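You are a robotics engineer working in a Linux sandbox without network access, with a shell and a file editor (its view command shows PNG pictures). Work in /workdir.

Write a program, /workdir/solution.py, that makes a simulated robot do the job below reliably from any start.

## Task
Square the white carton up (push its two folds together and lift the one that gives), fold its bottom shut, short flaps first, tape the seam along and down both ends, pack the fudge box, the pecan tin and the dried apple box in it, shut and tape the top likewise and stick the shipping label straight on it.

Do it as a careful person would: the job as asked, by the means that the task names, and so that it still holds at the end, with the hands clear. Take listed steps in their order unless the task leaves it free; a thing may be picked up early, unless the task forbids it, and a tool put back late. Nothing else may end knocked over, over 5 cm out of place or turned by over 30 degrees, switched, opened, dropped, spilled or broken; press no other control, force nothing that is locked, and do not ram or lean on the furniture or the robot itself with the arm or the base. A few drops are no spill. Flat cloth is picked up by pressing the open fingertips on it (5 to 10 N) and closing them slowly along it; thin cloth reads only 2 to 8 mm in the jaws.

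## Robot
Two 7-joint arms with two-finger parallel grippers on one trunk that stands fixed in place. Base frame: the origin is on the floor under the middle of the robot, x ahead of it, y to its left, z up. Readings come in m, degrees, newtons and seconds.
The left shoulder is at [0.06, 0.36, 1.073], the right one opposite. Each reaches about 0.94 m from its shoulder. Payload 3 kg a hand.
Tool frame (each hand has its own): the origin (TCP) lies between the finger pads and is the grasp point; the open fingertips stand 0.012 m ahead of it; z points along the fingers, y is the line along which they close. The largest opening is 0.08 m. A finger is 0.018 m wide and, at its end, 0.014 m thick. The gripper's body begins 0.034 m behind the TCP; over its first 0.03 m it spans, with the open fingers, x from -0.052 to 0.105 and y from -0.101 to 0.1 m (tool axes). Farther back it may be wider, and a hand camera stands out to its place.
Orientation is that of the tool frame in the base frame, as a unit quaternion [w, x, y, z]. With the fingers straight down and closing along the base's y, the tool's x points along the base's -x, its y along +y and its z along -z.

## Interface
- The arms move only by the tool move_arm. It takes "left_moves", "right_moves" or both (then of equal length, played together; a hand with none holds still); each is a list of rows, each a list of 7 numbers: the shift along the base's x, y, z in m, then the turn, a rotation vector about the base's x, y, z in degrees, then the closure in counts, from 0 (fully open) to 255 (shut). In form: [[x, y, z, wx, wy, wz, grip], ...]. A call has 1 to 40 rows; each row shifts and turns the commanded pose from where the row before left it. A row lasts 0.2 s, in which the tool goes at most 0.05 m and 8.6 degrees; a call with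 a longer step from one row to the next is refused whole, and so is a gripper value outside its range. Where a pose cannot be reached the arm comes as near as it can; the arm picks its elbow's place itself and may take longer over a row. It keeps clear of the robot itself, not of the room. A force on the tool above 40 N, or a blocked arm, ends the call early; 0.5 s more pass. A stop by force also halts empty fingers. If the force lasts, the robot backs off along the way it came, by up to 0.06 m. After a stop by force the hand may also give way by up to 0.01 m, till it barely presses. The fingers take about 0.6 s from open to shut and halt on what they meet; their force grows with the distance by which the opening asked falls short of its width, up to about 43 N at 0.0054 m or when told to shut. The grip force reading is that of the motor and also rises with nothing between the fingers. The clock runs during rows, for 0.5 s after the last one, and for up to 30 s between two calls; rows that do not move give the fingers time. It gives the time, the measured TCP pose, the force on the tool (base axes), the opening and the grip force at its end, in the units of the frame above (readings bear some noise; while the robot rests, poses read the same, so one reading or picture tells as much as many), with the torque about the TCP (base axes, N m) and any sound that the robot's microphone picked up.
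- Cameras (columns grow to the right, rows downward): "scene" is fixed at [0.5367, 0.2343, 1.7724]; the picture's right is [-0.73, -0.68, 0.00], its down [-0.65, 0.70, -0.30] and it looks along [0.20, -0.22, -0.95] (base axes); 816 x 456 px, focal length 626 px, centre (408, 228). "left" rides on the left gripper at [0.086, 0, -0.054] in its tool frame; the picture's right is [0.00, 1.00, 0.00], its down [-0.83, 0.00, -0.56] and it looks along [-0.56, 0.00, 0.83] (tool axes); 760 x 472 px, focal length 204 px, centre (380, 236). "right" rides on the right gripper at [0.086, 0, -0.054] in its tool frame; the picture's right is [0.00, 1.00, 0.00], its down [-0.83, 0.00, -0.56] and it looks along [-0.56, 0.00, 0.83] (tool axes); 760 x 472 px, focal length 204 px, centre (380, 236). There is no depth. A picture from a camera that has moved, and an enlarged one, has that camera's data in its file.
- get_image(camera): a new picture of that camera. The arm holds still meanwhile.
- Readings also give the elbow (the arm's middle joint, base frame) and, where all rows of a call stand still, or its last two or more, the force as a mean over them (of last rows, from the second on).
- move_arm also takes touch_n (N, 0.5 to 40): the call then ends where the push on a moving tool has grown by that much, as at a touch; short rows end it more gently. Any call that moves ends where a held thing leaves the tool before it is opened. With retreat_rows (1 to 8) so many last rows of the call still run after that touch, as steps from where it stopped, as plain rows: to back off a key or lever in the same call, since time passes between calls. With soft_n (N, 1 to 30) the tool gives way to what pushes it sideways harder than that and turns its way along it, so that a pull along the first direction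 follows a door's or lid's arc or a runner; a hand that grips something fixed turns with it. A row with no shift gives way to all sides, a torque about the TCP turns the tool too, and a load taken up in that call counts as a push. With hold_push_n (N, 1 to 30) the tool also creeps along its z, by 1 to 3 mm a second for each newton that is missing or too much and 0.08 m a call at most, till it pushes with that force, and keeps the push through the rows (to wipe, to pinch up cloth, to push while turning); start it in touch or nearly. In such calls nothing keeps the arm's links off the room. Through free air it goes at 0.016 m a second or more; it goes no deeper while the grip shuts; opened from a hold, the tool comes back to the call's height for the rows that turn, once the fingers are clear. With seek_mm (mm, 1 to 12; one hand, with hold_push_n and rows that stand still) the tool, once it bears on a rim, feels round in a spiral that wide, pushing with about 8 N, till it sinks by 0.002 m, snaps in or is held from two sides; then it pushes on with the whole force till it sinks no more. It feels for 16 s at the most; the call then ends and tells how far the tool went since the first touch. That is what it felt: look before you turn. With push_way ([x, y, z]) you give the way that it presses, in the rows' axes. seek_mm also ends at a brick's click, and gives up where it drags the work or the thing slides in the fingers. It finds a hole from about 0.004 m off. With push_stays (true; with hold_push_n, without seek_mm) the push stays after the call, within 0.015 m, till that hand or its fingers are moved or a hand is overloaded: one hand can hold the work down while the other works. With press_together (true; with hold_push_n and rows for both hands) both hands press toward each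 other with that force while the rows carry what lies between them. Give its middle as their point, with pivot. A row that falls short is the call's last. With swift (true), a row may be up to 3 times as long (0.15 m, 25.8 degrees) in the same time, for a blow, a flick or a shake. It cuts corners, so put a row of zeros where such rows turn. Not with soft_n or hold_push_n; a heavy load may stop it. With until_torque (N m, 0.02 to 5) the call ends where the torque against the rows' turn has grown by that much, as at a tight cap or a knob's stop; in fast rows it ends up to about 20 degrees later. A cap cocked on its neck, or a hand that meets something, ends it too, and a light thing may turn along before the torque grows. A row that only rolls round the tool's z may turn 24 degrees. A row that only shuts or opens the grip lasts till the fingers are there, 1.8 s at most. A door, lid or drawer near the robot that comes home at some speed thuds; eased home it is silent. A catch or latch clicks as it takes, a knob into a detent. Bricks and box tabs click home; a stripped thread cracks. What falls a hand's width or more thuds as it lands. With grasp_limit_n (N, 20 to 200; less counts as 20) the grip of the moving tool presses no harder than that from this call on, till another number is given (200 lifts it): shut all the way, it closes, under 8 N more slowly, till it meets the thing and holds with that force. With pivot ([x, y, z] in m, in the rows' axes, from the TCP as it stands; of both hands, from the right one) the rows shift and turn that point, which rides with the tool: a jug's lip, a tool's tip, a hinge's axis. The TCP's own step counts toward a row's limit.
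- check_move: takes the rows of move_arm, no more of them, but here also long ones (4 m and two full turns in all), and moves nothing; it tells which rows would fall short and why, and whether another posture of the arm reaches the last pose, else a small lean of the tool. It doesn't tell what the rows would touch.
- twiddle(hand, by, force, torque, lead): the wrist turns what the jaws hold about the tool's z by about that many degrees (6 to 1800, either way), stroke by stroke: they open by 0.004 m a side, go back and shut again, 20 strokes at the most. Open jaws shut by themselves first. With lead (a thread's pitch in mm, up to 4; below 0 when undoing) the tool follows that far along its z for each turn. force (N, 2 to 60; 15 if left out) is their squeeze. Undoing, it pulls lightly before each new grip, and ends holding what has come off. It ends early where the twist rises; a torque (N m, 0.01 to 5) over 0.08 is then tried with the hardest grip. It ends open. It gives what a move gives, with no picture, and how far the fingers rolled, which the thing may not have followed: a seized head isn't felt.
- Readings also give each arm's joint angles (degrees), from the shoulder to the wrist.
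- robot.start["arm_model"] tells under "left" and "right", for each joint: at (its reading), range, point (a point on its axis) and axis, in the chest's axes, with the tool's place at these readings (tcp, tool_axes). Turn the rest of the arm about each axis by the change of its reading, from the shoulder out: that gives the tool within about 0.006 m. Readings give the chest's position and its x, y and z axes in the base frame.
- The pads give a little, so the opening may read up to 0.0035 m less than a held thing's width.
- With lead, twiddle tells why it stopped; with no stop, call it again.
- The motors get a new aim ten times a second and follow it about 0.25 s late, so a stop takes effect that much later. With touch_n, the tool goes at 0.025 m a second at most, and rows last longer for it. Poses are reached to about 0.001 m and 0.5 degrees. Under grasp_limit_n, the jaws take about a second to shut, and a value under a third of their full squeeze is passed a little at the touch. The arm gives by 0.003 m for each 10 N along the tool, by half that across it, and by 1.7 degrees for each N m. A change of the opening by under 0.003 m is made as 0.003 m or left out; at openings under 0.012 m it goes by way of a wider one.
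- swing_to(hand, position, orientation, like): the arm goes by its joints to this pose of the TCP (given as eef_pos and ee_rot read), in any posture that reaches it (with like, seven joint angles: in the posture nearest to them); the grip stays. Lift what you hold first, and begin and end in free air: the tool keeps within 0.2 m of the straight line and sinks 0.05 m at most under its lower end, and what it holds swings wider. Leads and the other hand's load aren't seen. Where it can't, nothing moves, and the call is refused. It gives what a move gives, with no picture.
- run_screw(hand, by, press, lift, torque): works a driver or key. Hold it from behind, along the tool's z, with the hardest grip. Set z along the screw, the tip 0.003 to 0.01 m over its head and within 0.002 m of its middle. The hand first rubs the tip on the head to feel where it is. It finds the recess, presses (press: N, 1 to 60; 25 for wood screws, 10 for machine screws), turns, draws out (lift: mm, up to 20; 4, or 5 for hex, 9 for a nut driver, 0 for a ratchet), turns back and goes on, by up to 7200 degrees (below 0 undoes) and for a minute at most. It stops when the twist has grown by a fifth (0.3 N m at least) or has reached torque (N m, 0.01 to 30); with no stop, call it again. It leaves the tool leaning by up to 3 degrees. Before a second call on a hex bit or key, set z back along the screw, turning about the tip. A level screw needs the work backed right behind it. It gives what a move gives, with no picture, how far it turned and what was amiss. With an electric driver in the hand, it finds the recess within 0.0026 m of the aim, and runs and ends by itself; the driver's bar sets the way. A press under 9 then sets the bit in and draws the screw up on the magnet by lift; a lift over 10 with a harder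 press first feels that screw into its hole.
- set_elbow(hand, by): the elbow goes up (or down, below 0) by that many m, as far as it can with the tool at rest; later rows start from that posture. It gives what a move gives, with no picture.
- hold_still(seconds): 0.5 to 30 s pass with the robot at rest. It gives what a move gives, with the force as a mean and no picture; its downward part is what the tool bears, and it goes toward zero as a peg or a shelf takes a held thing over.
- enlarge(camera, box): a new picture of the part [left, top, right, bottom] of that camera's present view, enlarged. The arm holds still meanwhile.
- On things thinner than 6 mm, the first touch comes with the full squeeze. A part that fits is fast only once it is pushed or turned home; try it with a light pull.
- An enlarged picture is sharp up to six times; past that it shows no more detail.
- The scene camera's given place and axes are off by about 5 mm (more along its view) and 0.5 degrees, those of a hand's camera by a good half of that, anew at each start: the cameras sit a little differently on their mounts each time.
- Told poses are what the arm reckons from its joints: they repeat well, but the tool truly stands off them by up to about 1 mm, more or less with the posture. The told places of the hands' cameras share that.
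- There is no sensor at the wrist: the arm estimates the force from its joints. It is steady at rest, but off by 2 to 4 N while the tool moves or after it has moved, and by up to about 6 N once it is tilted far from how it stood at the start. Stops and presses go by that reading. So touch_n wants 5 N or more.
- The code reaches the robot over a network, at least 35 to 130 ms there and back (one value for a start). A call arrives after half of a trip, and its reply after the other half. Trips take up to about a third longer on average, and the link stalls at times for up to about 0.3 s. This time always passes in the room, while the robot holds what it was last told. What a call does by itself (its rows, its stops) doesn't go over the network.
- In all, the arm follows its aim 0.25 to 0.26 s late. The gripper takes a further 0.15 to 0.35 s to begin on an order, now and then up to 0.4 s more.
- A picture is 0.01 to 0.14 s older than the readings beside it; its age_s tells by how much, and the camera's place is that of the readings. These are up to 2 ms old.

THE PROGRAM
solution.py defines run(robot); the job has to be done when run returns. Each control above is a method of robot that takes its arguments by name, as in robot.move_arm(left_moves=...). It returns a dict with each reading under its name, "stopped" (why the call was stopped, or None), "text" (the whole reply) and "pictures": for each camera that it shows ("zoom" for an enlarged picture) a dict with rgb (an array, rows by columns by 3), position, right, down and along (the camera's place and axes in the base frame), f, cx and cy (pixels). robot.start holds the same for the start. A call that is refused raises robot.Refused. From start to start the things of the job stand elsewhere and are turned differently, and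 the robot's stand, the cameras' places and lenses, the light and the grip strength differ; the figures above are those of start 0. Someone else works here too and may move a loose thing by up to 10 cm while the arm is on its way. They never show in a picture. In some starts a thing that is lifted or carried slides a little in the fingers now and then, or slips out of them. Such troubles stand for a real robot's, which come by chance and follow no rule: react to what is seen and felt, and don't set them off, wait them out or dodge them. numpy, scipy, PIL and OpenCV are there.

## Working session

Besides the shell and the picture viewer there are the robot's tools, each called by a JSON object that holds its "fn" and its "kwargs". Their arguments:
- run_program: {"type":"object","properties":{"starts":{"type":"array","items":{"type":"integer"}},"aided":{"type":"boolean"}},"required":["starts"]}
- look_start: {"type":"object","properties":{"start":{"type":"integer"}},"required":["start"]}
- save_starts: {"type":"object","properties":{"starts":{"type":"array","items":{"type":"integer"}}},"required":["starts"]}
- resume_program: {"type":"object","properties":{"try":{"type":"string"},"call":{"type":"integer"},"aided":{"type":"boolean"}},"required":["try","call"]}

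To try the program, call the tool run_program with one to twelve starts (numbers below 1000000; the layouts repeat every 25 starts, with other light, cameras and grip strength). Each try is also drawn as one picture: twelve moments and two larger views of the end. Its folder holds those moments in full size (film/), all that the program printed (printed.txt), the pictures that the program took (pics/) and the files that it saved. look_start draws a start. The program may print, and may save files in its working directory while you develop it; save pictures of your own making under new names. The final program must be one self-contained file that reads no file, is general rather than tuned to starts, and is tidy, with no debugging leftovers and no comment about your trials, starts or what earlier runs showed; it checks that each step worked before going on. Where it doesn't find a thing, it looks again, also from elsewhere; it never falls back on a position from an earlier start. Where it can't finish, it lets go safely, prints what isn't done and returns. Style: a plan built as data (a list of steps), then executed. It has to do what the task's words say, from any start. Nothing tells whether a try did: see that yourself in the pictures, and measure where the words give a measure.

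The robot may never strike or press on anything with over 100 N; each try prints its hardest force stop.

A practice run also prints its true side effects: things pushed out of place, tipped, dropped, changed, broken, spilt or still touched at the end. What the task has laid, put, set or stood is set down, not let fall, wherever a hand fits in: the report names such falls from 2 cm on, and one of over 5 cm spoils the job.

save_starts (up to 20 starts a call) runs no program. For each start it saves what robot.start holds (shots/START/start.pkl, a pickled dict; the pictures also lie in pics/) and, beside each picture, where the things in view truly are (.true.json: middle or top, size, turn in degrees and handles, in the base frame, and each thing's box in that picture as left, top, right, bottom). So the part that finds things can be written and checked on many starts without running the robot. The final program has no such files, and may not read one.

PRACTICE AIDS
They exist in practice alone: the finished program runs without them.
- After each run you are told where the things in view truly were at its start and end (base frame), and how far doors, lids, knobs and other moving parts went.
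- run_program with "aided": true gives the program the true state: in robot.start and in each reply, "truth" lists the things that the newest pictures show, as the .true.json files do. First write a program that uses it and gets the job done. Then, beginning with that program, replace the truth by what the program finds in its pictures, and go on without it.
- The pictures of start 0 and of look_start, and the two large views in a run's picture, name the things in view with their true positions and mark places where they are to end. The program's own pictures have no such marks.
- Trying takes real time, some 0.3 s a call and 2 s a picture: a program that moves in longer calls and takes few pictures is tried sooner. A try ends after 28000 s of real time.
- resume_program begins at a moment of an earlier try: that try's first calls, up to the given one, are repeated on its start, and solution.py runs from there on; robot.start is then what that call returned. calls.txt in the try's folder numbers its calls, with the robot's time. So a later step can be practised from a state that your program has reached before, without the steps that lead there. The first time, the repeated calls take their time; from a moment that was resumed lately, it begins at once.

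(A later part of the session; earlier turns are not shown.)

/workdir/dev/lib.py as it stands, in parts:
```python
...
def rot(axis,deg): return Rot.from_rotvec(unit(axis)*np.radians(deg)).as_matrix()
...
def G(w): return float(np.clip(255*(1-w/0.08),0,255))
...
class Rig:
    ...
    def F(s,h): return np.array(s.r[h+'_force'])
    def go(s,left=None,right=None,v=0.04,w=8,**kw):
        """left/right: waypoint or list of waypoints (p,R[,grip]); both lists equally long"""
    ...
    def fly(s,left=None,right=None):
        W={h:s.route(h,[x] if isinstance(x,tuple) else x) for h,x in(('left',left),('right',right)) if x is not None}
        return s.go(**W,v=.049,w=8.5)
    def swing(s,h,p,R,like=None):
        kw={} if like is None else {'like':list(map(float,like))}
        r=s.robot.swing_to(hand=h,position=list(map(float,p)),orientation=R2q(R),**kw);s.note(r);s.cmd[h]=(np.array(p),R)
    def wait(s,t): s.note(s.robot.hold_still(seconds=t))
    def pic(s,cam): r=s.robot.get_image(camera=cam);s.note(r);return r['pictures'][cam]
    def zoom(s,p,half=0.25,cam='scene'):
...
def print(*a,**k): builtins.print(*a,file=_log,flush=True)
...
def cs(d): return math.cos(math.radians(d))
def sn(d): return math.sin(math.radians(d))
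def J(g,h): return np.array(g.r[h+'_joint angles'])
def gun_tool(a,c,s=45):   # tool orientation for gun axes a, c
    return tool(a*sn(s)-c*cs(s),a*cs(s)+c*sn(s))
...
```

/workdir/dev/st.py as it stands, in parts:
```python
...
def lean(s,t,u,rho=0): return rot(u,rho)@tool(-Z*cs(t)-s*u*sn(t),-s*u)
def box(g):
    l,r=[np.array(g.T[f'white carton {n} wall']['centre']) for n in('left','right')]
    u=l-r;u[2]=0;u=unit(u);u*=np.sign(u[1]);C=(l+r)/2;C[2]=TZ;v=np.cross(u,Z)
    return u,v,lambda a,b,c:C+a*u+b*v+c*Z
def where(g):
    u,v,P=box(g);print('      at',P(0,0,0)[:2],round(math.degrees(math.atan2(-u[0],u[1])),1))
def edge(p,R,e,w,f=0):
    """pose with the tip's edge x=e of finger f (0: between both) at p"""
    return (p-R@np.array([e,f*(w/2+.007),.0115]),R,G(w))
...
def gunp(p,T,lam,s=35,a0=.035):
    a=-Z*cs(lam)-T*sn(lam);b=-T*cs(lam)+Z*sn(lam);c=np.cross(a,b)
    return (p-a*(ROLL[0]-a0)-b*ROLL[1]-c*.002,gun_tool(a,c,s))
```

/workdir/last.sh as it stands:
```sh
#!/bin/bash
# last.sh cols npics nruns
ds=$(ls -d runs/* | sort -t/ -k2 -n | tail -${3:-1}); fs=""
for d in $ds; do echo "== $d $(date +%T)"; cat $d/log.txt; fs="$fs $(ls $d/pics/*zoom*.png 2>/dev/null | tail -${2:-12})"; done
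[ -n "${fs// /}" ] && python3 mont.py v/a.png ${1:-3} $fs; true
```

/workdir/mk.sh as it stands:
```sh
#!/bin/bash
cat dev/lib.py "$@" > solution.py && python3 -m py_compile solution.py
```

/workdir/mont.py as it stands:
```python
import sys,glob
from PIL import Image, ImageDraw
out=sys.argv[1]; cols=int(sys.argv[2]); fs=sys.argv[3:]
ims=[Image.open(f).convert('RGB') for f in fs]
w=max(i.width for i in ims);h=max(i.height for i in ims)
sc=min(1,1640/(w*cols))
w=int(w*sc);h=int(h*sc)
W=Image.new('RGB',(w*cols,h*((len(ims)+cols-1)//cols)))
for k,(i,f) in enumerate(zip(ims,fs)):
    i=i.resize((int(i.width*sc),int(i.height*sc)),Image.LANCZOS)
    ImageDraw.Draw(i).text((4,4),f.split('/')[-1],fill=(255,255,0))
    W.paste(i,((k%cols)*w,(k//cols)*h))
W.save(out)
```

View /workdir/v/a.png

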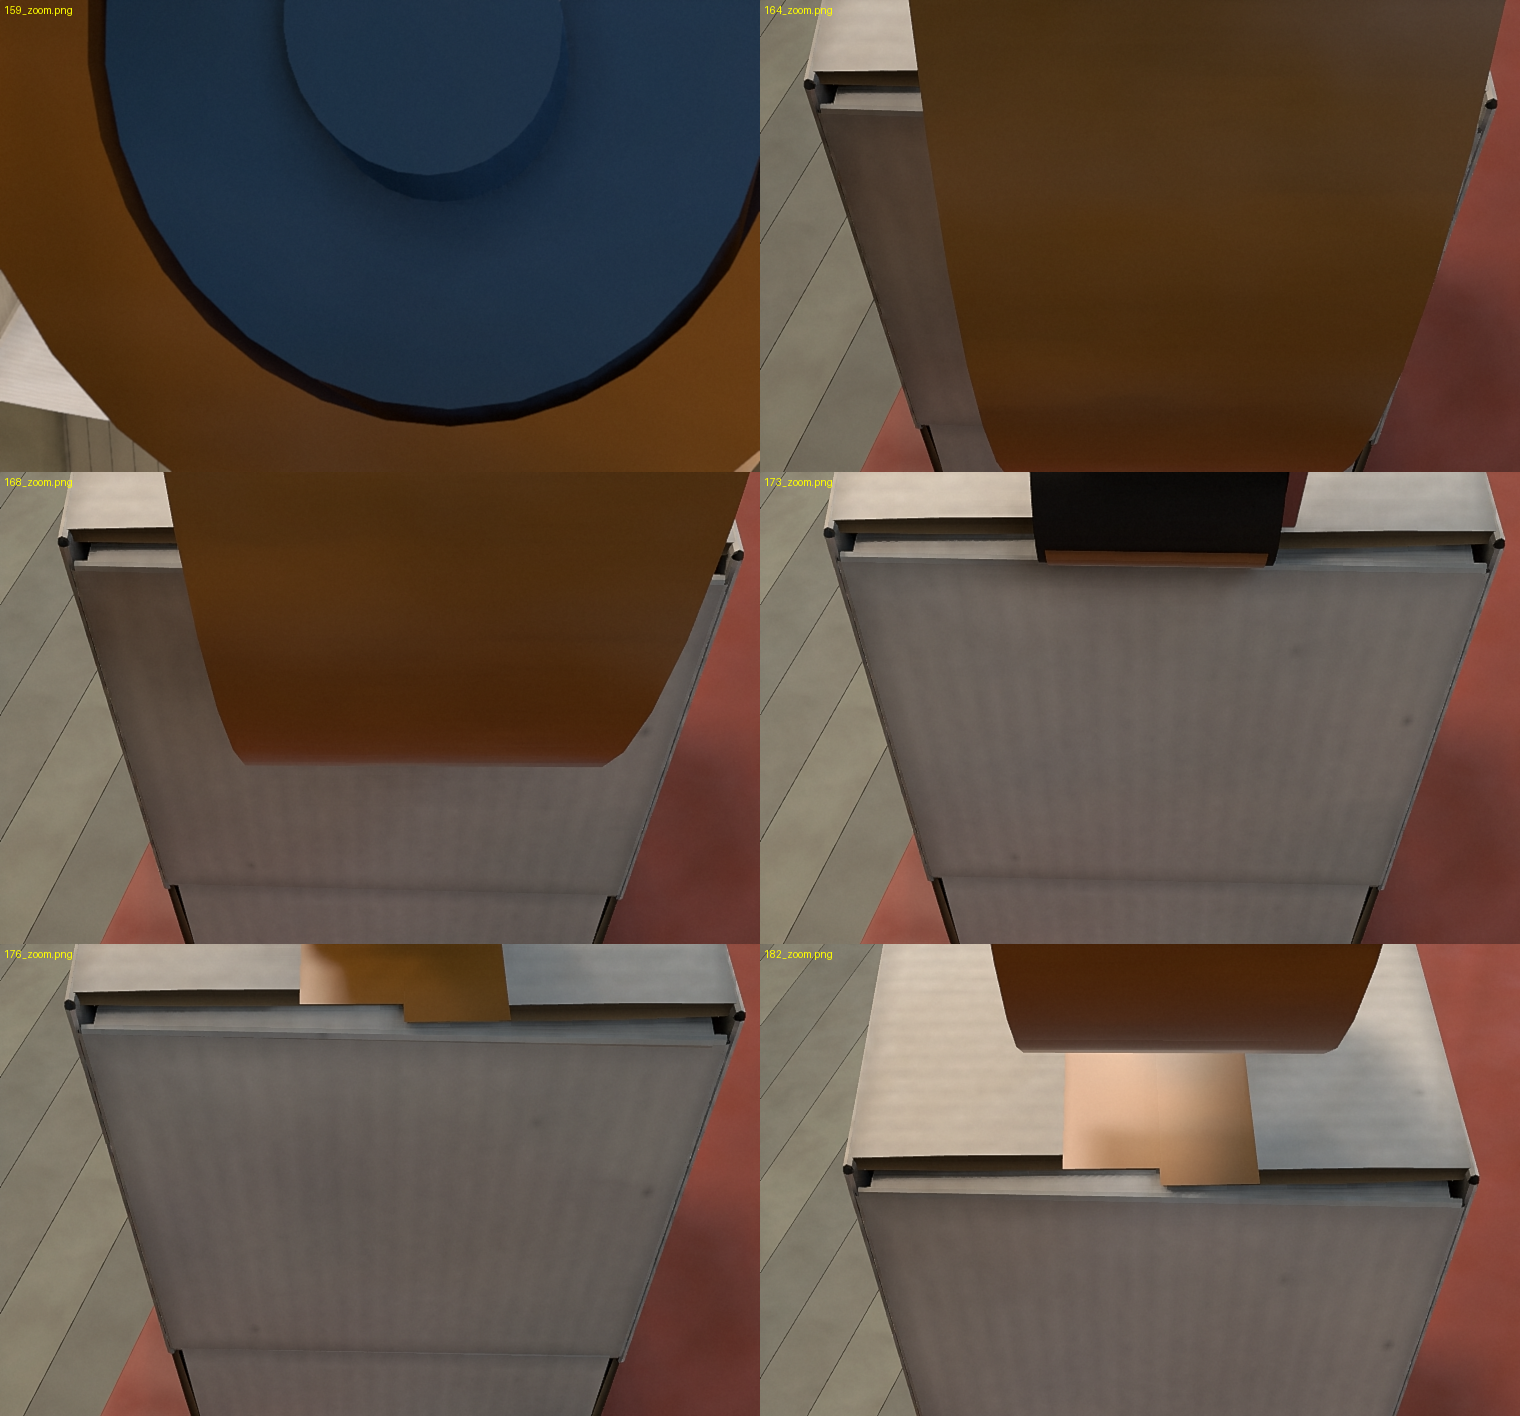

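```bash
cd /workdir; ls runs/037_start37/pics | grep png | tr '\n' ' '; python3 mont.py v/a.png 2 runs/037_start37/pics/158_left.png runs/037_start37/film/11*.png; cat runs/037*/calls.txt | tail -27 | tr '\n' ';'
```

```text
154_zoom.png 155_scene.png 158_left.png 159_zoom.png 163_right.png 164_zoom.png 167_right.png 168_zoom.png 172_right.png 173_zoom.png 175_right.png 176_zoom.png 181_right.png 182_zoom.png 116 190.5 s enlarge;117 190.6 s get_image;118 192.6 s move_arm;119 194.6 s move_arm;120 194.6 s get_image;121 194.7 s enlarge;122 201.9 s move_arm;123 203.4 s move_arm;124 203.5 s get_image;125 203.6 s enlarge;126 205.0 s move_arm;127 207.4 s move_arm;128 207.4 s get_image;129 207.5 s enlarge;130 209.5 s move_arm;131 214.3 s move_arm;132 214.4 s get_image;133 214.5 s enlarge;134 216.5 s move_arm;135 216.6 s get_image;136 216.6 s enlarge;137 218.0 s move_arm;138 219.4 s move_arm;139 220.6 s move_arm;140 222.0 s move_arm;141 222.0 s get_image;142 222.1 s enlarge;
```

View /workdir/v/a.png

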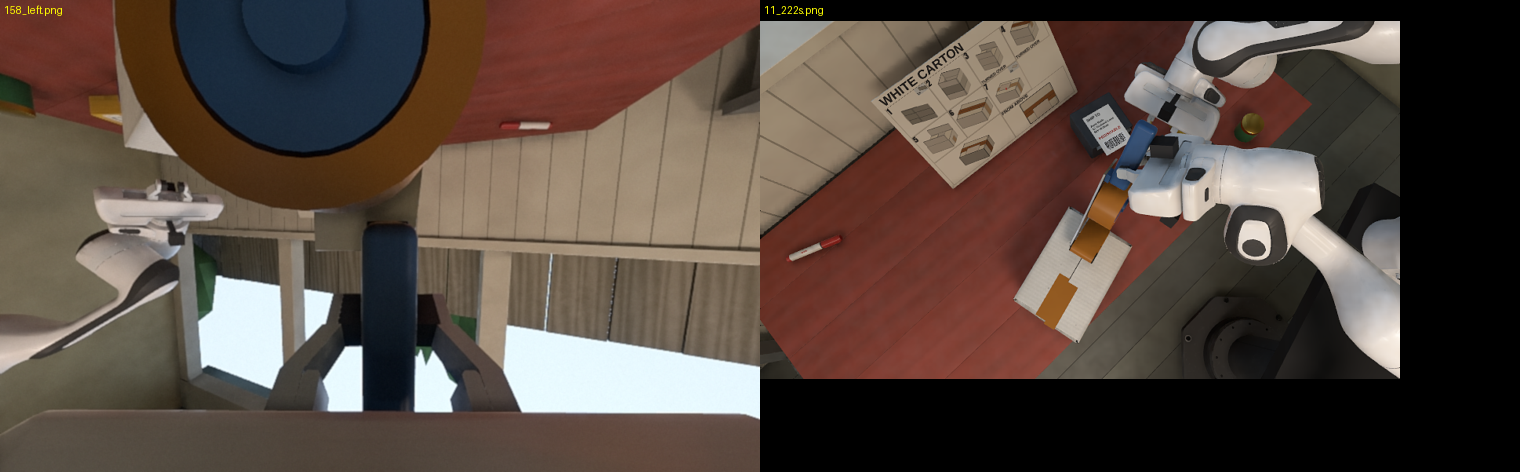

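```bash
cd /workdir
cat > dev/e1.py <<'E'
def az(psi,t): return rot(Z,psi-90)@lean(-1,t,Y)
def main(robot):
    g=Rig(robot,(255,G(.018)));g.pic('scene');H=.176;u,v,P=box(g)
    gp=lambda a,z,lam:gunp(P(a,0,H+z),u,lam,s=29.5,a0=.027)
    F0=np.array([2.4,2.6,-6.1])
    def sh(t): print(t,(g.F('left')-F0).round(1),g.r['left_wrist_torque'],g.F('right'),repr(g.r['text'].split('clock')[0]),g.r.get('left_gripper_width'));where(g)
    g.fly(left=[(P(.27,-.07,H+.05),gun_tool(X,Z,29.5))]);print(J(g,'left'));g.zoom(P(.11,0,H-.04),.13,'left')
    at=lambda z:edge(P(-.0,-.055,H+z),az(30,60),-.009,.02)
    g.fly(right=[at(.04)]);g.go(right=at(-.002),v=.004);print(J(g,'right'),g.F('right'))
    g.fly(left=[gp(.25,.09,0),gp(-.15,.08,0),gp(-.15,-.045,-3)]);print(J(g,'left'),J(g,'right'),g.r['left_elbow'],g.r['right_elbow'])
    g.go(left=gp(-.128,-.045,-3),v=.005);sh('near');g.zoom(P(-.11,0,H),.4);F0=g.F('left')
    for k,(a,z) in enumerate(((-.122,-.045),(-.122,-.038),(-.119,-.038),(-.119,-.031),(-.115,-.031),(-.115,-.024),(-.110,-.024),(-.110,-.017))):
        g.go(left=gp(a,z,-3),v=.002);sh(f'{a} {z}')
    g.go(left=gp(-.112,-.002,-3),v=.003);sh('up')
    g.go(left=[gp(-.103-.012*cs(k),.012*sn(k),-3+k*10/90) for k in range(0,91,15)],v=.005,w=4);sh('corner')
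    g.go(left=gp(.05,.012,7),v=.01);sh('top')
    g.fly(right=[at(.03),edge(P(-.2,-.1,H+.03),az(60,60),-.009,.02),edge(P(-.2,0,H-.03),az(90,70),-.009,.02)]);g.zoom(P(-.11,0,H-.03),.12,'right')
E
./mk.sh dev/st.py dev/e1.py
```

```text
(no output)
```

{"fn": "resume_program", "kwargs": {"try": "036_start37", "call": 116, "aided": true}}

```text
start 37: the program ran to its end; ended at 269 s after 24 calls; force stops 1, the hardest at 40 N; side effects: gift gun is still touched; picture: runs/038_start37/film.png
truly, at the start (base frame, m): fudge box middle [0.677, -0.237, 0.758], turned 3.0 degrees; white carton inside top [0.643, 0.178, 0.818], turned -89.0 degrees; pecan tin middle [0.507, -0.434, 0.771], turned -43.0 degrees; dried apple box middle [0.642, -0.367, 0.76], turned -29.0 degrees; shipping label middle [0.803, -0.216, 0.815], turned -115.0 degrees; white carton left bottom flap middle [0.602, 0.213, 0.748], turned to 0.0 degrees (shut 90.0, open 0.0); white carton left wall middle [0.687, 0.214, 0.748], turned to 2.0 degrees (shut 90.0, open 0.0); white carton front bottom flap middle [0.599, 0.177, 0.742], turned to 0.0 degrees (shut 90.0, open 0.0); white carton left top flap middle [0.772, 0.216, 0.748], turned to 0.0 degrees (shut 90.0, open 0.0); white carton front top flap middle [0.776, 0.18, 0.742], turned to 0.0 degrees (shut 90.0, open 0.0); white carton back bottom flap middle [0.601, 0.027, 0.751], turned to 0.0 degrees (shut 90.0, open 0.0); white carton back wall middle [0.69, 0.029, 0.751], turned to 178.0 degrees (shut 90.0, open 0.0); white carton back top flap middle [0.779, 0.031, 0.751], turned to 0.0 degrees (shut 90.0, open 0.0)
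truly, at the end (base frame, m): white carton middle [0.597, 0.117, 0.866], turned -88.0 degrees; fudge box middle [0.677, -0.237, 0.758], turned 3.0 degrees; white carton inside top [0.674, 0.119, 0.911], turned -88.0 degrees; pecan tin middle [0.507, -0.434, 0.771], turned -43.0 degrees; dried apple box middle [0.642, -0.367, 0.76], turned -29.0 degrees; shipping label middle [0.803, -0.216, 0.815], turned -115.0 degrees; white carton front bottom flap middle [0.636, 0.118, 0.917], turned to 90.2 degrees (shut 90.0, open 0.0); blue tape gun middle [0.684, -0.087, 1.064], turned 99.0 degrees; white carton right bottom flap middle [0.678, 0.042, 0.913], turned to 89.9 degrees (shut 90.0, open 0.0); white carton back bottom flap middle [0.713, 0.114, 0.917], turned to 90.2 degrees (shut 90.0, open 0.0); white carton left bottom flap middle [0.67, 0.19, 0.913], turned to 89.9 degrees (shut 90.0, open 0.0); white carton right wall middle [0.678, 0.004, 0.866], turned to 87.4 degrees (shut 90.0, open 0.0); white carton left wall middle [0.671, 0.228, 0.866], turned to 87.4 degrees (shut 90.0, open 0.0); white carton back wall middle [0.751, 0.115, 0.866], turned to 92.6 degrees (shut 90.0, open 0.0); white carton front top flap middle [0.599, 0.117, 0.778], turned to 2.0 degrees (shut 90.0, open 0.0); white carton left top flap middle [0.671, 0.228, 0.782], turned to -0.1 degrees (shut 90.0, open 0.0)
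truly, parts that move: white carton left bottom flap turns from 90 (shut) to 0 (open) degrees: 0 at the start, 0 to 90 on the way, 89.9 at the end; white carton left wall turns from 90 (shut) to 0 (open) degrees: 2 at the start, 2 to 87.4 on the way, 87.4 at the end; white carton front bottom flap turns from 90 (shut) to 0 (open) degrees: 0 at the start, 0 to 90.3 on the way, 90.2 at the end; white carton left top flap turns from 90 (shut) to 0 (open) degrees: 0 at the start, -0.1 to 0 on the way, -0.1 at the end; white carton front top flap turns from 90 (shut) to 0 (open) degrees: 0 at the start, 0 to 2 on the way, 2 at the end; white carton back bottom flap turns from 90 (shut) to 0 (open) degrees: 0 at the start, 0 to 90.3 on the way, 90.2 at the end; white carton back wall turns from 90 (shut) to 0 (open) degrees: 178 at the start, 92.6 to 178 on the way, 92.6 at the end; white carton back top flap turns from 90 (shut) to 0 (open) degrees: 0 at the start, 0 to 1 on the way, 1 at the end
```

```bash
cd /workdir; ./last.sh 2 6 1
```

```text
== runs/038_start37 15:50:53
[  37.9    0.9  -38.8  147.4   11.6    2.9 -191.8]
[ 97.3  60.2 -60.7  98.7 146.9  13.3  85.9] [-1.6 -0.8  8.8]
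  STOP: stopped in row 38 (right hand): the force on the tool passed its limit at 40 N (the readings are from after the stop); the commanded pose is now the measured one
[-115.4  -22.3  148.9   97.8  -64.6   28.5   90.1] [ 97.3  60.  -60.6  98.8 146.8  13.5  85.7] [0.1779, 0.2108, 1.3381] [0.0941, -0.0589, 1.1959]
  off left [-0.0014 -0.0158  0.0564] [-1.3465 -0.2297 -0.302 ] [-115.2  -22.3  148.7   98.   -64.6   28.4   90.8] ''
near [0.5 0.7 1.2] [-0.2, 0.34, -0.65] [-2.1 -0.6  4.8] '' 0.0221
      at [0.6745 0.116 ] 1.8
  off left [-0.0014 -0.0218  0.0564] [-1.2476 -0.2296 -0.2444] [-115.2  -22.3  148.7   98.   -64.7   28.4   90.8] ''
-0.122 -0.045 [0.1 0.1 0.1] [-0.26, 0.33, -0.63] [-2.1 -0.7  4.5] '' 0.0221
      at [0.6745 0.116 ] 1.8
  off left [-0.0014 -0.0218  0.0494] [-1.2476 -0.2296 -0.2444] [-115.2  -22.3  148.7   98.   -64.7   28.4   90.8] ''
-0.122 -0.038 [0.3 0.4 0.2] [-0.26, 0.35, -0.65] [-2.2 -0.7  4.5] '' 0.0221
      at [0.6745 0.116 ] 1.8
  off left [-0.0013 -0.0248  0.0494] [-1.2476 -0.2296 -0.2444] [-115.2  -22.3  148.7   98.   -64.7   28.4   90.8] ''
-0.119 -0.038 [ 0.2  0.3 -0.2] [-0.26, 0.32, -0.65] [-2.1 -0.7  4.5] '' 0.0221
      at [0.6745 0.116 ] 1.8
  off left [-0.0013 -0.0248  0.0424] [-1.2476 -0.2296 -0.2444] [-115.2  -22.3  148.7   98.   -64.7   28.4   90.8] ''
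-0.119 -0.031 [0.3 0.2 0. ] [-0.26, 0.33, -0.64] [-2.1 -0.6  4.6] '' 0.0221
      at [0.6745 0.116 ] 1.8
  off left [-0.0012 -0.0288  0.0424] [-1.2476 -0.2296 -0.2444] [-115.2  -22.3  148.7   98.   -64.7   28.4   90.8] ''
-0.115 -0.031 [0.  0.2 0.1] [-0.27, 0.32, -0.64] [-2.  -0.7  4.5] '' 0.0221
      at [0.6745 0.116 ] 1.8
  off left [-0.0012 -0.0288  0.0354] [-1.2476 -0.2296 -0.2444] [-115.2  -22.3  148.7   98.   -64.7   28.4   90.8] ''
-0.115 -0.024 [ 0.2  0.4 -0.1] [-0.27, 0.31, -0.65] [-2.  -0.7  4.6] '' 0.0221
      at [0.6745 0.116 ] 1.8
  off left [-0.001  -0.0338  0.0354] [-1.2476 -0.2296 -0.2444] [-115.2  -22.3  148.7   98.   -64.7   28.4   90.8] ''
-0.11 -0.024 [ 0.4  0.2 -0.2] [-0.27, 0.31, -0.64] [-2.  -0.8  4.7] '' 0.0221
      at [0.6745 0.116 ] 1.8
  off left [-0.001  -0.0338  0.0284] [-1.2476 -0.2296 -0.2444] [-115.2  -22.3  148.7   98.   -64.7   28.4   90.8] ''
-0.11 -0.017 [ 0.1  0.3 -0.2] [-0.26, 0.3, -0.64] [-2.  -0.8  4.6] '' 0.0221
      at [0.6745 0.116 ] 1.8
  off left [-0.0011 -0.0318  0.0134] [-1.2476 -0.2296 -0.2444] [-115.2  -22.3  148.7   98.   -64.7   28.4   90.8] ''
up [ 0.1  0.4 -0.1] [-0.28, 0.31, -0.65] [-2.1 -0.8  4.6] '' 0.0221
      at [0.6745 0.116 ] 1.8
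  off left [ 0.0003 -0.0772 -0.0053] [ 8.7482  0.062  -0.2271] [-115.2  -22.3  148.7   98.   -64.7   28.4   90.8] ''
corner [ 0.1  0.2 -0.3] [-0.26, 0.28, -0.64] [-2.1 -0.7  4.6] '' 0.0221
      at [0.6745 0.116 ] 1.8
  off left [ 0.0051 -0.2302 -0.0053] [ 8.7482  0.062  -0.2271] [-115.2  -22.3  148.7   98.   -64.7   28.4   90.8] ''
top [ 0.3  0.2 -0.1] [-0.25, 0.31, -0.63] [-2.1 -0.7  4.6] '' 0.0221
      at [0.6745 0.116 ] 1.8
  STOP: stopped in row 3 (left hand): the arm was blocked (arm near the other arm); the commanded pose is now the measured one
```

View /workdir/v/a.png

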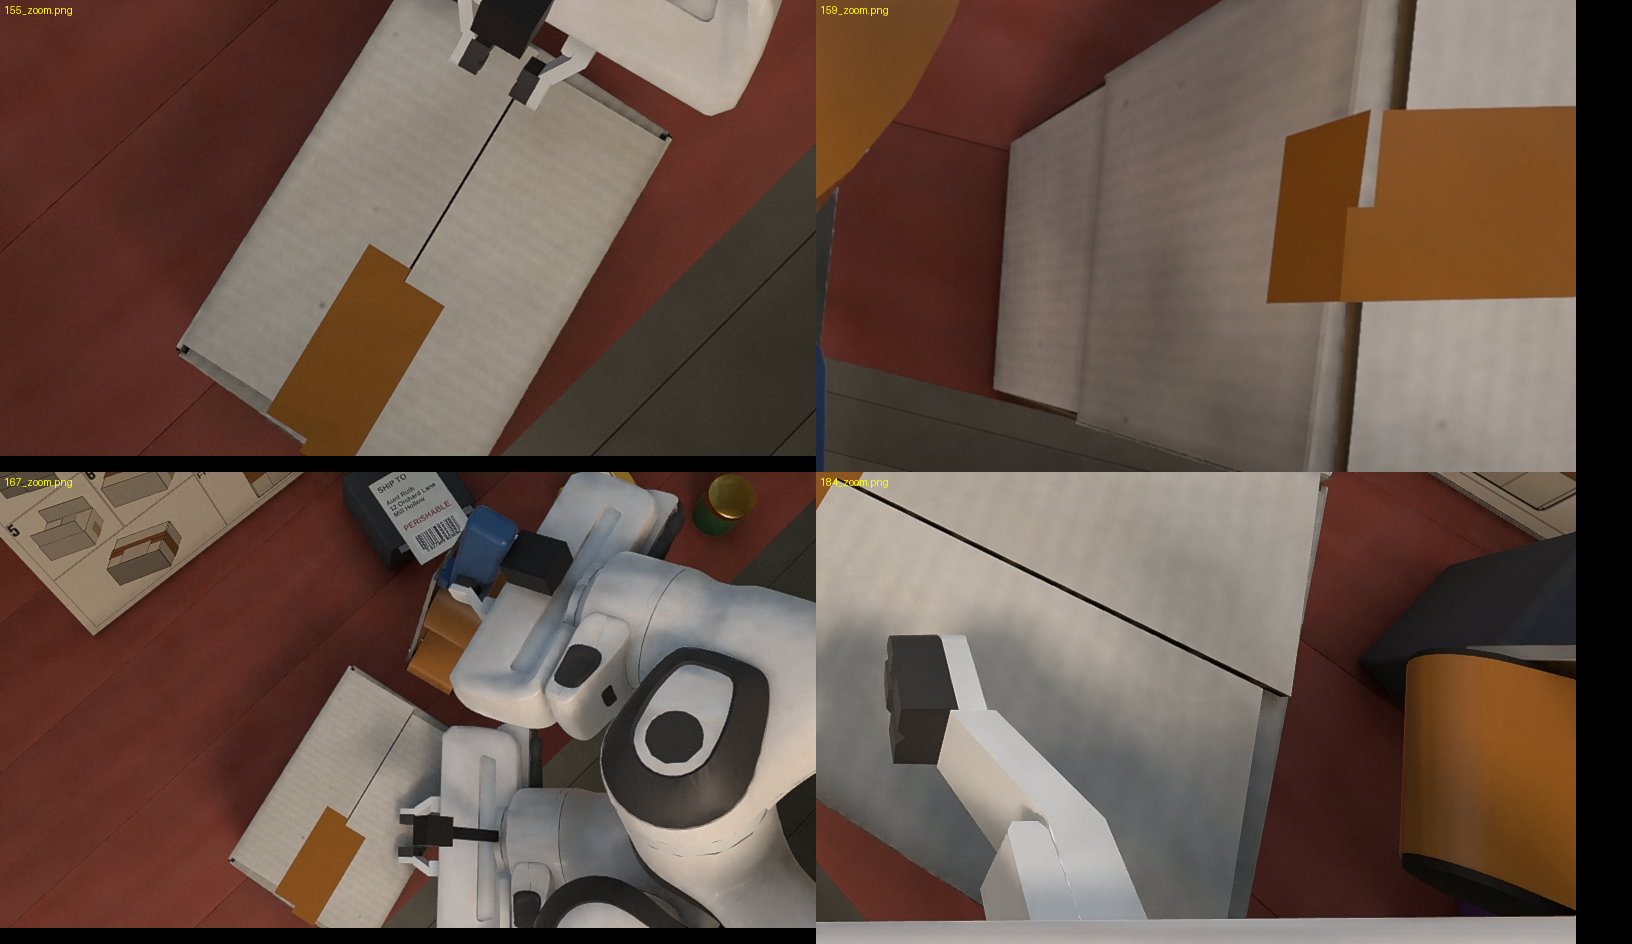

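```bash
cd /workdir
cat > dev/e1.py <<'E'
def main(robot):
    g=Rig(robot,(255,G(.018)));g.pic('scene');H=.176;u,v,P=box(g)
    gp=lambda a,z,lam:gunp(P(a,0,H+z),u,lam,s=29.5,a0=.027)
    F0=np.array([2.4,2.6,-6.1])
    def sh(t): print(t,(g.F('left')-F0).round(1),g.r['left_wrist_torque'],repr(g.r['text'].split('clock')[0]));where(g)
    g.go(right=(P(-.36,0,.14),None),v=.04)
    g.fly(left=[gp(.25,.06,0),gp(-.09,.05,0)]);print(J(g,'left'));g.wait(.5);F0=g.F('left')
    g.go(left=gp(-.09,.012,0),v=.005);sh('press')
    g.go(left=gp(-.108,.012,-5),v=.004);sh('back')
    g.go(left=[gp(-.1115-.012*cs(k),.002+.012*sn(k),-5-(90-k)*15/90) for k in range(90,-1,-15)],v=.005,w=4);sh('corner')
    g.go(left=gp(-.1235,-.045,-20),v=.004);sh('down')
    g.go(left=gp(-.122,-.002,-20),v=.004);sh('up')
    g.go(left=[gp(-.109-.012*cs(k),.012*sn(k),-20+k*30/90) for k in range(0,91,15)],v=.005,w=4);sh('corner')
    g.go(left=gp(-.02,.012,17),v=.01);sh('top');g.zoom(P(-.11,0,H-.02),.11,'right')
    for lam in(-30,-40,-50):
        g.go(left=gp(-.02,.012,lam),v=.02,w=5);sh(f'lam {lam}')
        g.go(left=gp(-.02,.06,lam),v=.01);g.go(left=gp(-.02,.06,10),v=.04);g.zoom(P(-.04,0,H+.02),.1,'right')
        g.go(left=gp(-.02,.012,10),v=.01)
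E
./mk.sh dev/st.py dev/e1.py
```

```text
(no output)
```

{"fn": "resume_program", "kwargs": {"try": "036_start37", "call": 116, "aided": true}}

```text
start 37: the program ran to its end; ended at 238 s after 32 calls; force stops 0; side effects: gift gun is still touched; picture: runs/039_start37/film.png
truly, at the start (base frame, m): fudge box middle [0.677, -0.237, 0.758], turned 3.0 degrees; white carton inside top [0.643, 0.178, 0.818], turned -89.0 degrees; pecan tin middle [0.507, -0.434, 0.771], turned -43.0 degrees; dried apple box middle [0.642, -0.367, 0.76], turned -29.0 degrees; shipping label middle [0.803, -0.216, 0.815], turned -115.0 degrees; white carton left bottom flap middle [0.602, 0.213, 0.748], turned to 0.0 degrees (shut 90.0, open 0.0); white carton left wall middle [0.687, 0.214, 0.748], turned to 2.0 degrees (shut 90.0, open 0.0); white carton front bottom flap middle [0.599, 0.177, 0.742], turned to 0.0 degrees (shut 90.0, open 0.0); white carton left top flap middle [0.772, 0.216, 0.748], turned to 0.0 degrees (shut 90.0, open 0.0); white carton front top flap middle [0.776, 0.18, 0.742], turned to 0.0 degrees (shut 90.0, open 0.0); white carton back bottom flap middle [0.601, 0.027, 0.751], turned to 0.0 degrees (shut 90.0, open 0.0); white carton back wall middle [0.69, 0.029, 0.751], turned to 178.0 degrees (shut 90.0, open 0.0); white carton back top flap middle [0.779, 0.031, 0.751], turned to 0.0 degrees (shut 90.0, open 0.0)
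truly, at the end (base frame, m): white carton middle [0.597, 0.118, 0.866], turned -88.0 degrees; fudge box middle [0.677, -0.237, 0.758], turned 3.0 degrees; pecan tin middle [0.507, -0.434, 0.771], turned -43.0 degrees; dried apple box middle [0.642, -0.367, 0.76], turned -29.0 degrees; shipping label middle [0.803, -0.216, 0.815], turned -115.0 degrees; blue tape gun middle [0.68, 0.09, 1.082], turned -70.0 degrees; label feeder middle [0.826, -0.227, 0.777], turned -115.0 degrees; white carton front bottom flap middle [0.635, 0.119, 0.917], turned to 90.3 degrees (shut 90.0, open 0.0); white carton back bottom flap middle [0.713, 0.115, 0.917], turned to 90.3 degrees (shut 90.0, open 0.0); white carton right bottom flap middle [0.678, 0.043, 0.913], turned to 90.0 degrees (shut 90.0, open 0.0); white carton left bottom flap middle [0.67, 0.19, 0.913], turned to 90.0 degrees (shut 90.0, open 0.0); white carton right wall middle [0.677, 0.005, 0.866], turned to 87.4 degrees (shut 90.0, open 0.0); white carton right top flap middle [0.677, 0.005, 0.782], turned to 0.1 degrees (shut 90.0, open 0.0); white carton back wall middle [0.751, 0.116, 0.866], turned to 92.6 degrees (shut 90.0, open 0.0); white carton left wall middle [0.671, 0.228, 0.866], turned to 87.4 degrees (shut 90.0, open 0.0); white carton front top flap middle [0.598, 0.118, 0.778], turned to 2.0 degrees (shut 90.0, open 0.0)
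truly, parts that move: white carton left bottom flap turns from 90 (shut) to 0 (open) degrees: 0 at the start, 0 to 90 on the way, 90 at the end; white carton left wall turns from 90 (shut) to 0 (open) degrees: 2 at the start, 2 to 87.4 on the way, 87.4 at the end; white carton front bottom flap turns from 90 (shut) to 0 (open) degrees: 0 at the start, 0 to 90.4 on the way, 90.3 at the end; white carton left top flap turns from 90 (shut) to 0 (open) degrees: 0 at the start, 0 to 0 on the way, 0 at the end; white carton front top flap turns from 90 (shut) to 0 (open) degrees: 0 at the start, 0 to 3 on the way, 2 at the end; white carton back bottom flap turns from 90 (shut) to 0 (open) degrees: 0 at the start, 0 to 90.3 on the way, 90.3 at the end; white carton back wall turns from 90 (shut) to 0 (open) degrees: 178 at the start, 92.6 to 178 on the way, 92.6 at the end; white carton back top flap turns from 90 (shut) to 0 (open) degrees: 0 at the start, 0 to 0.9 on the way, 0.7 at the end
```

```bash
cd /workdir; ./last.sh 2 4 1
```

```text
== runs/039_start37 15:55:34
  route doubtful left [ 0.6804 -0.0079  1.174 ] 0.022 [  75.   40.  -52.   71.  162.  -31. -123.]
  off left [-0.0016  0.0385  0.    ] [-0.3991 -0.8441 -0.173 ] [  73.9   37.2  -51.7   72.7  163.2  -32.9 -125.9] ''
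[  73.9   37.2  -51.7   72.7  163.2  -32.9 -125.9]
press [1.3 1.  1.2] [-0.39, 0.32, -0.78] ''
      at [0.6745 0.116 ] 1.8
  off left [-0.0038  0.0397  0.0061] [-4.3093 -0.9335 -1.1662] [  73.7   42.7  -49.8   69.9  162.1  -32.8 -121.8] ''
back [0.7 1.4 1.1] [-0.3, 0.22, -0.76] ''
      at [0.6745 0.116 ] 1.8
  off left [-0.0062  0.1024  0.0361] [-18.7333  -1.4779  -1.3772] [  73.8   43.4  -49.8   69.1  161.7  -33.3 -121.5] ''
corner [1.1 0.6 4.3] [-0.25, 0.3, -0.82] ''
      at [0.6745 0.116 ] 1.8
  off left [-0.0074  0.0984  0.0823] [-17.7176  -1.609   -2.019 ] [  73.9   44.   -49.6   68.6  160.9  -33.5 -121.6] ''
down [ 0.9  0.3 15.5] [0.17, 0.55, -0.8] ''
      at [0.6745 0.116 ] 1.8
  off left [-0.0081  0.0935  0.0387] [-16.7907  -1.7505  -2.0397] [  73.8   44.7  -49.4   67.7  160.5  -34.2 -121.5] ''
up [ 0.5 -0.3 19.8] [0.14, 0.53, -0.62] ''
      at [0.6745 0.116 ] 1.8
corner [ 1.4 -0.6 25.1] [-0.07, 0.1, -0.64] ''
      at [0.6755 0.116 ] 1.8
top [ 1.5 -1.6 21. ] [-1.16, -0.11, -0.61] ''
      at [0.673 0.116] 1.5
lam -30 [1.4 2.9 1. ] [-0.47, 0.28, -0.76] ''
      at [0.6745 0.116 ] 1.8
lam -40 [1.  1.5 4.3] [-0.49, 0.52, -0.68] ''
      at [0.674 0.116] 1.5
lam -50 [ 2.1  0.5 21.5] [0.87, 0.14, -0.64] ''
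      at [0.6735 0.1165] 1.8
```

View /workdir/v/a.png

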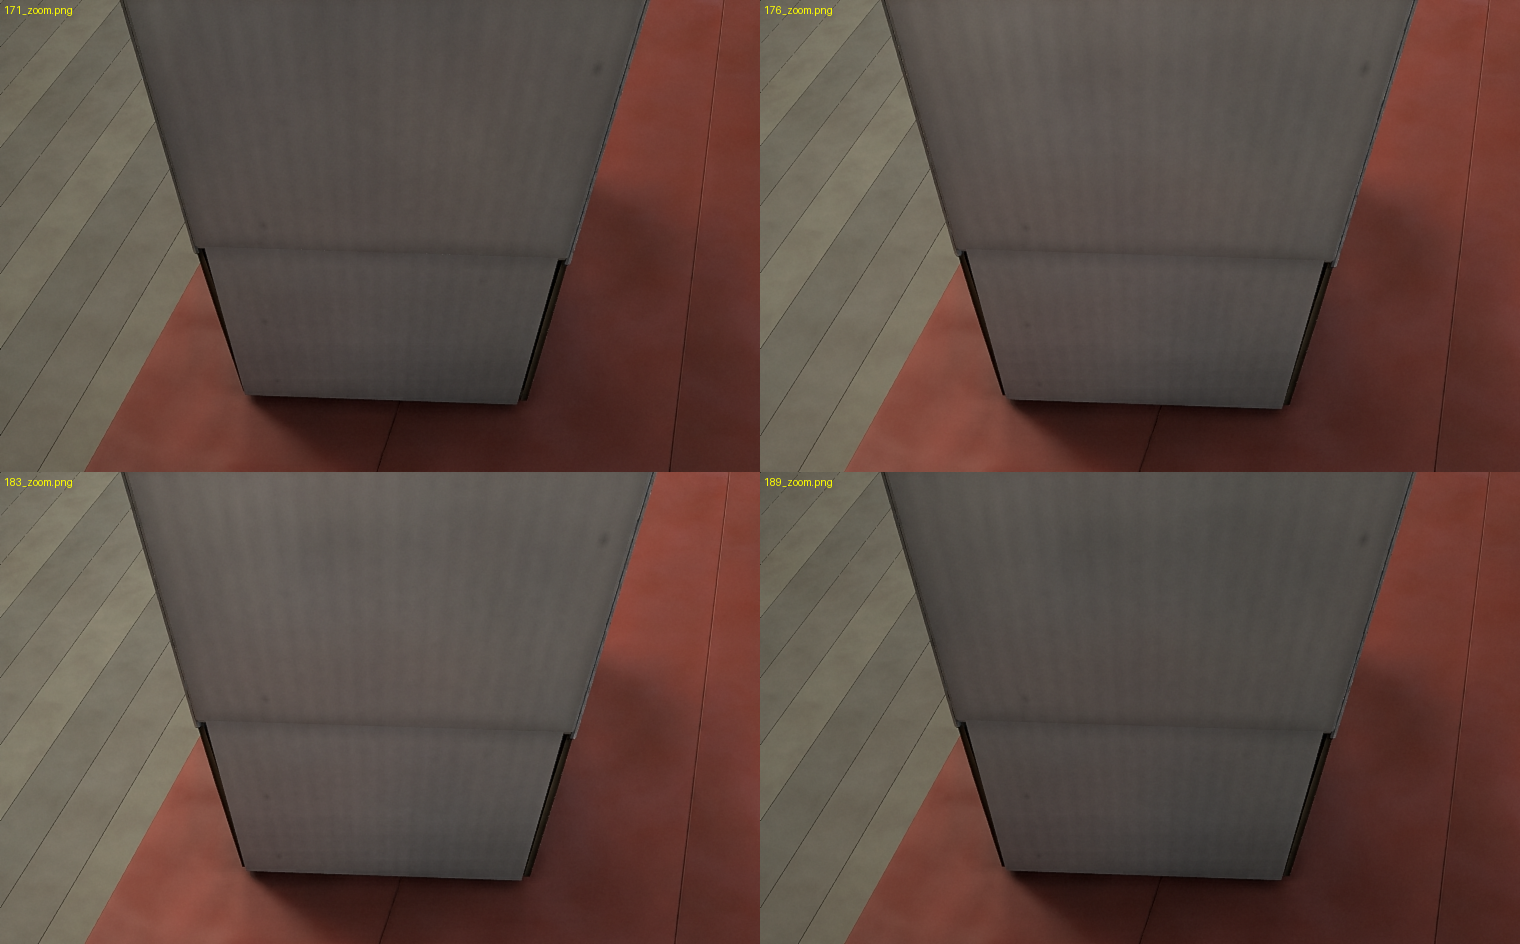

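```bash
cd /workdir; python3 - <<'E'
s=open('dev/e1.py').read()
s=s.replace("g.go(right=(P(-.36,0,.14),None),v=.04)","g.go(right=(P(-.36,0,.16),lean(-1,90,u)),v=.04)")
s=s.replace("g.fly(left=[gp(.25,.06,0),gp(-.09,.05,0)]);","g.fly(left=[gp(.25,.1,0)]);g.swing('left',*gp(.2,.12,0),like=[-79,-77,95,99,62,23,15]);print(J(g,'left'));g.go(left=gp(-.09,.05,0));")
open('dev/e1.py','w').write(s)
E
./mk.sh dev/st.py dev/e1.py
```

```text
(no output)
```

{"fn": "resume_program", "kwargs": {"try": "036_start37", "call": 116, "aided": true}}

```text
start 37: the program ran to its end; ended at 250 s after 33 calls; force stops 0; side effects: gift gun is still touched; picture: runs/040_start37/film.png
truly, at the start (base frame, m): fudge box middle [0.677, -0.237, 0.758], turned 3.0 degrees; white carton inside top [0.643, 0.178, 0.818], turned -89.0 degrees; pecan tin middle [0.507, -0.434, 0.771], turned -43.0 degrees; dried apple box middle [0.642, -0.367, 0.76], turned -29.0 degrees; shipping label middle [0.803, -0.216, 0.815], turned -115.0 degrees; white carton left bottom flap middle [0.602, 0.213, 0.748], turned to 0.0 degrees (shut 90.0, open 0.0); white carton left wall middle [0.687, 0.214, 0.748], turned to 2.0 degrees (shut 90.0, open 0.0); white carton front bottom flap middle [0.599, 0.177, 0.742], turned to 0.0 degrees (shut 90.0, open 0.0); white carton left top flap middle [0.772, 0.216, 0.748], turned to 0.0 degrees (shut 90.0, open 0.0); white carton front top flap middle [0.776, 0.18, 0.742], turned to 0.0 degrees (shut 90.0, open 0.0); white carton back bottom flap middle [0.601, 0.027, 0.751], turned to 0.0 degrees (shut 90.0, open 0.0); white carton back wall middle [0.69, 0.029, 0.751], turned to 178.0 degrees (shut 90.0, open 0.0); white carton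 back top flap middle [0.779, 0.031, 0.751], turned to 0.0 degrees (shut 90.0, open 0.0)
truly, at the end (base frame, m): white carton middle [0.589, 0.231, 0.866], turned -85.0 degrees; fudge box middle [0.677, -0.237, 0.758], turned 3.0 degrees; white carton inside top [0.666, 0.238, 0.911], turned -85.0 degrees; pecan tin middle [0.507, -0.434, 0.771], turned -43.0 degrees; dried apple box middle [0.642, -0.367, 0.76], turned -29.0 degrees; shipping label middle [0.803, -0.216, 0.815], turned -115.0 degrees; blue tape gun middle [0.681, 0.071, 1.075], turned -94.0 degrees; label feeder middle [0.826, -0.227, 0.777], turned -115.0 degrees; white carton right bottom flap middle [0.674, 0.161, 0.913], turned to 90.0 degrees (shut 90.0, open 0.0); white carton back bottom flap middle [0.705, 0.235, 0.917], turned to 90.3 degrees (shut 90.0, open 0.0); white carton front bottom flap middle [0.627, 0.234, 0.917], turned to 90.3 degrees (shut 90.0, open 0.0); white carton right wall middle [0.676, 0.123, 0.866], turned to 87.4 degrees (shut 90.0, open 0.0); white carton left bottom flap middle [0.658, 0.308, 0.913], turned to 90.0 degrees (shut 90.0, open 0.0); white carton back wall middle [0.743, 0.238, 0.866], turned to 92.6 degrees (shut 90.0, open 0.0); white carton right top flap middle [0.676, 0.123, 0.782], turned to 0.1 degrees (shut 90.0, open 0.0); white carton left wall middle [0.656, 0.346, 0.866], turned to 87.4 degrees (shut 90.0, open 0.0)
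truly, parts that move: white carton left bottom flap turns from 90 (shut) to 0 (open) degrees: 0 at the start, 0 to 90 on the way, 90 at the end; white carton left wall turns from 90 (shut) to 0 (open) degrees: 2 at the start, 2 to 87.4 on the way, 87.4 at the end; white carton front bottom flap turns from 90 (shut) to 0 (open) degrees: 0 at the start, 0 to 90.3 on the way, 90.3 at the end; white carton left top flap turns from 90 (shut) to 0 (open) degrees: 0 at the start, 0 to 0 on the way, 0 at the end; white carton front top flap turns from 90 (shut) to 0 (open) degrees: 0 at the start, 0 to 1.2 on the way, 1.2 at the end; white carton back bottom flap turns from 90 (shut) to 0 (open) degrees: 0 at the start, 0 to 90.3 on the way, 90.3 at the end; white carton back wall turns from 90 (shut) to 0 (open) degrees: 178 at the start, 92.6 to 178 on the way, 92.6 at the end; white carton back top flap turns from 90 (shut) to 0 (open) degrees: 0 at the start, 0 to 1 on the way, 1 at the end
```

```bash
cd /workdir; ./last.sh 2 4 1
```

```text
== runs/040_start37 15:58:28
[-65.6 -30.8  71.3 124.7  68.2  11.3 -40. ]
[-76.  -63.6  90.4 106.   61.3  22.2   3.9]
press [ 1.2 -0.7  7. ] [-0.22, 0.11, -0.72] ''
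      at [0.6745 0.116 ] 1.8
back [2.1 1.2 8.2] [0.24, 0.16, -0.65] ''
      at [0.6745 0.116 ] 1.8
corner [ 2.   1.1 -0.9] [-0.32, 0.35, -0.71] ''
      at [0.675  0.1205] 2.1
down [1.1 1.3 1. ] [-0.52, 0.31, -0.72] ''
      at [0.675  0.1205] 2.1
up [ 1.4 -0.3 -1. ] [-0.41, 0.09, -0.66] ''
      at [0.675  0.1205] 2.1
corner [ 1.6 -1.1  0.2] [-0.22, 0.39, -0.68] ''
      at [0.6745 0.1265] 2.3
top [ 0.7 -3.1  0.8] [-0.14, 0.14, -0.6] ''
      at [0.668 0.214] 5.7
lam -30 [2.8 1.2 0.6] [-0.5, 0.5, -0.67] ''
      at [0.667  0.2195] 5.4
lam -40 [2.2 1.6 0.3] [-0.61, 0.29, -0.83] ''
      at [0.6665 0.226 ] 4.9
lam -50 [ 1.1  1.2 -1.1] [-0.35, 0.25, -0.62] ''
      at [0.6665 0.231 ] 5.0
```

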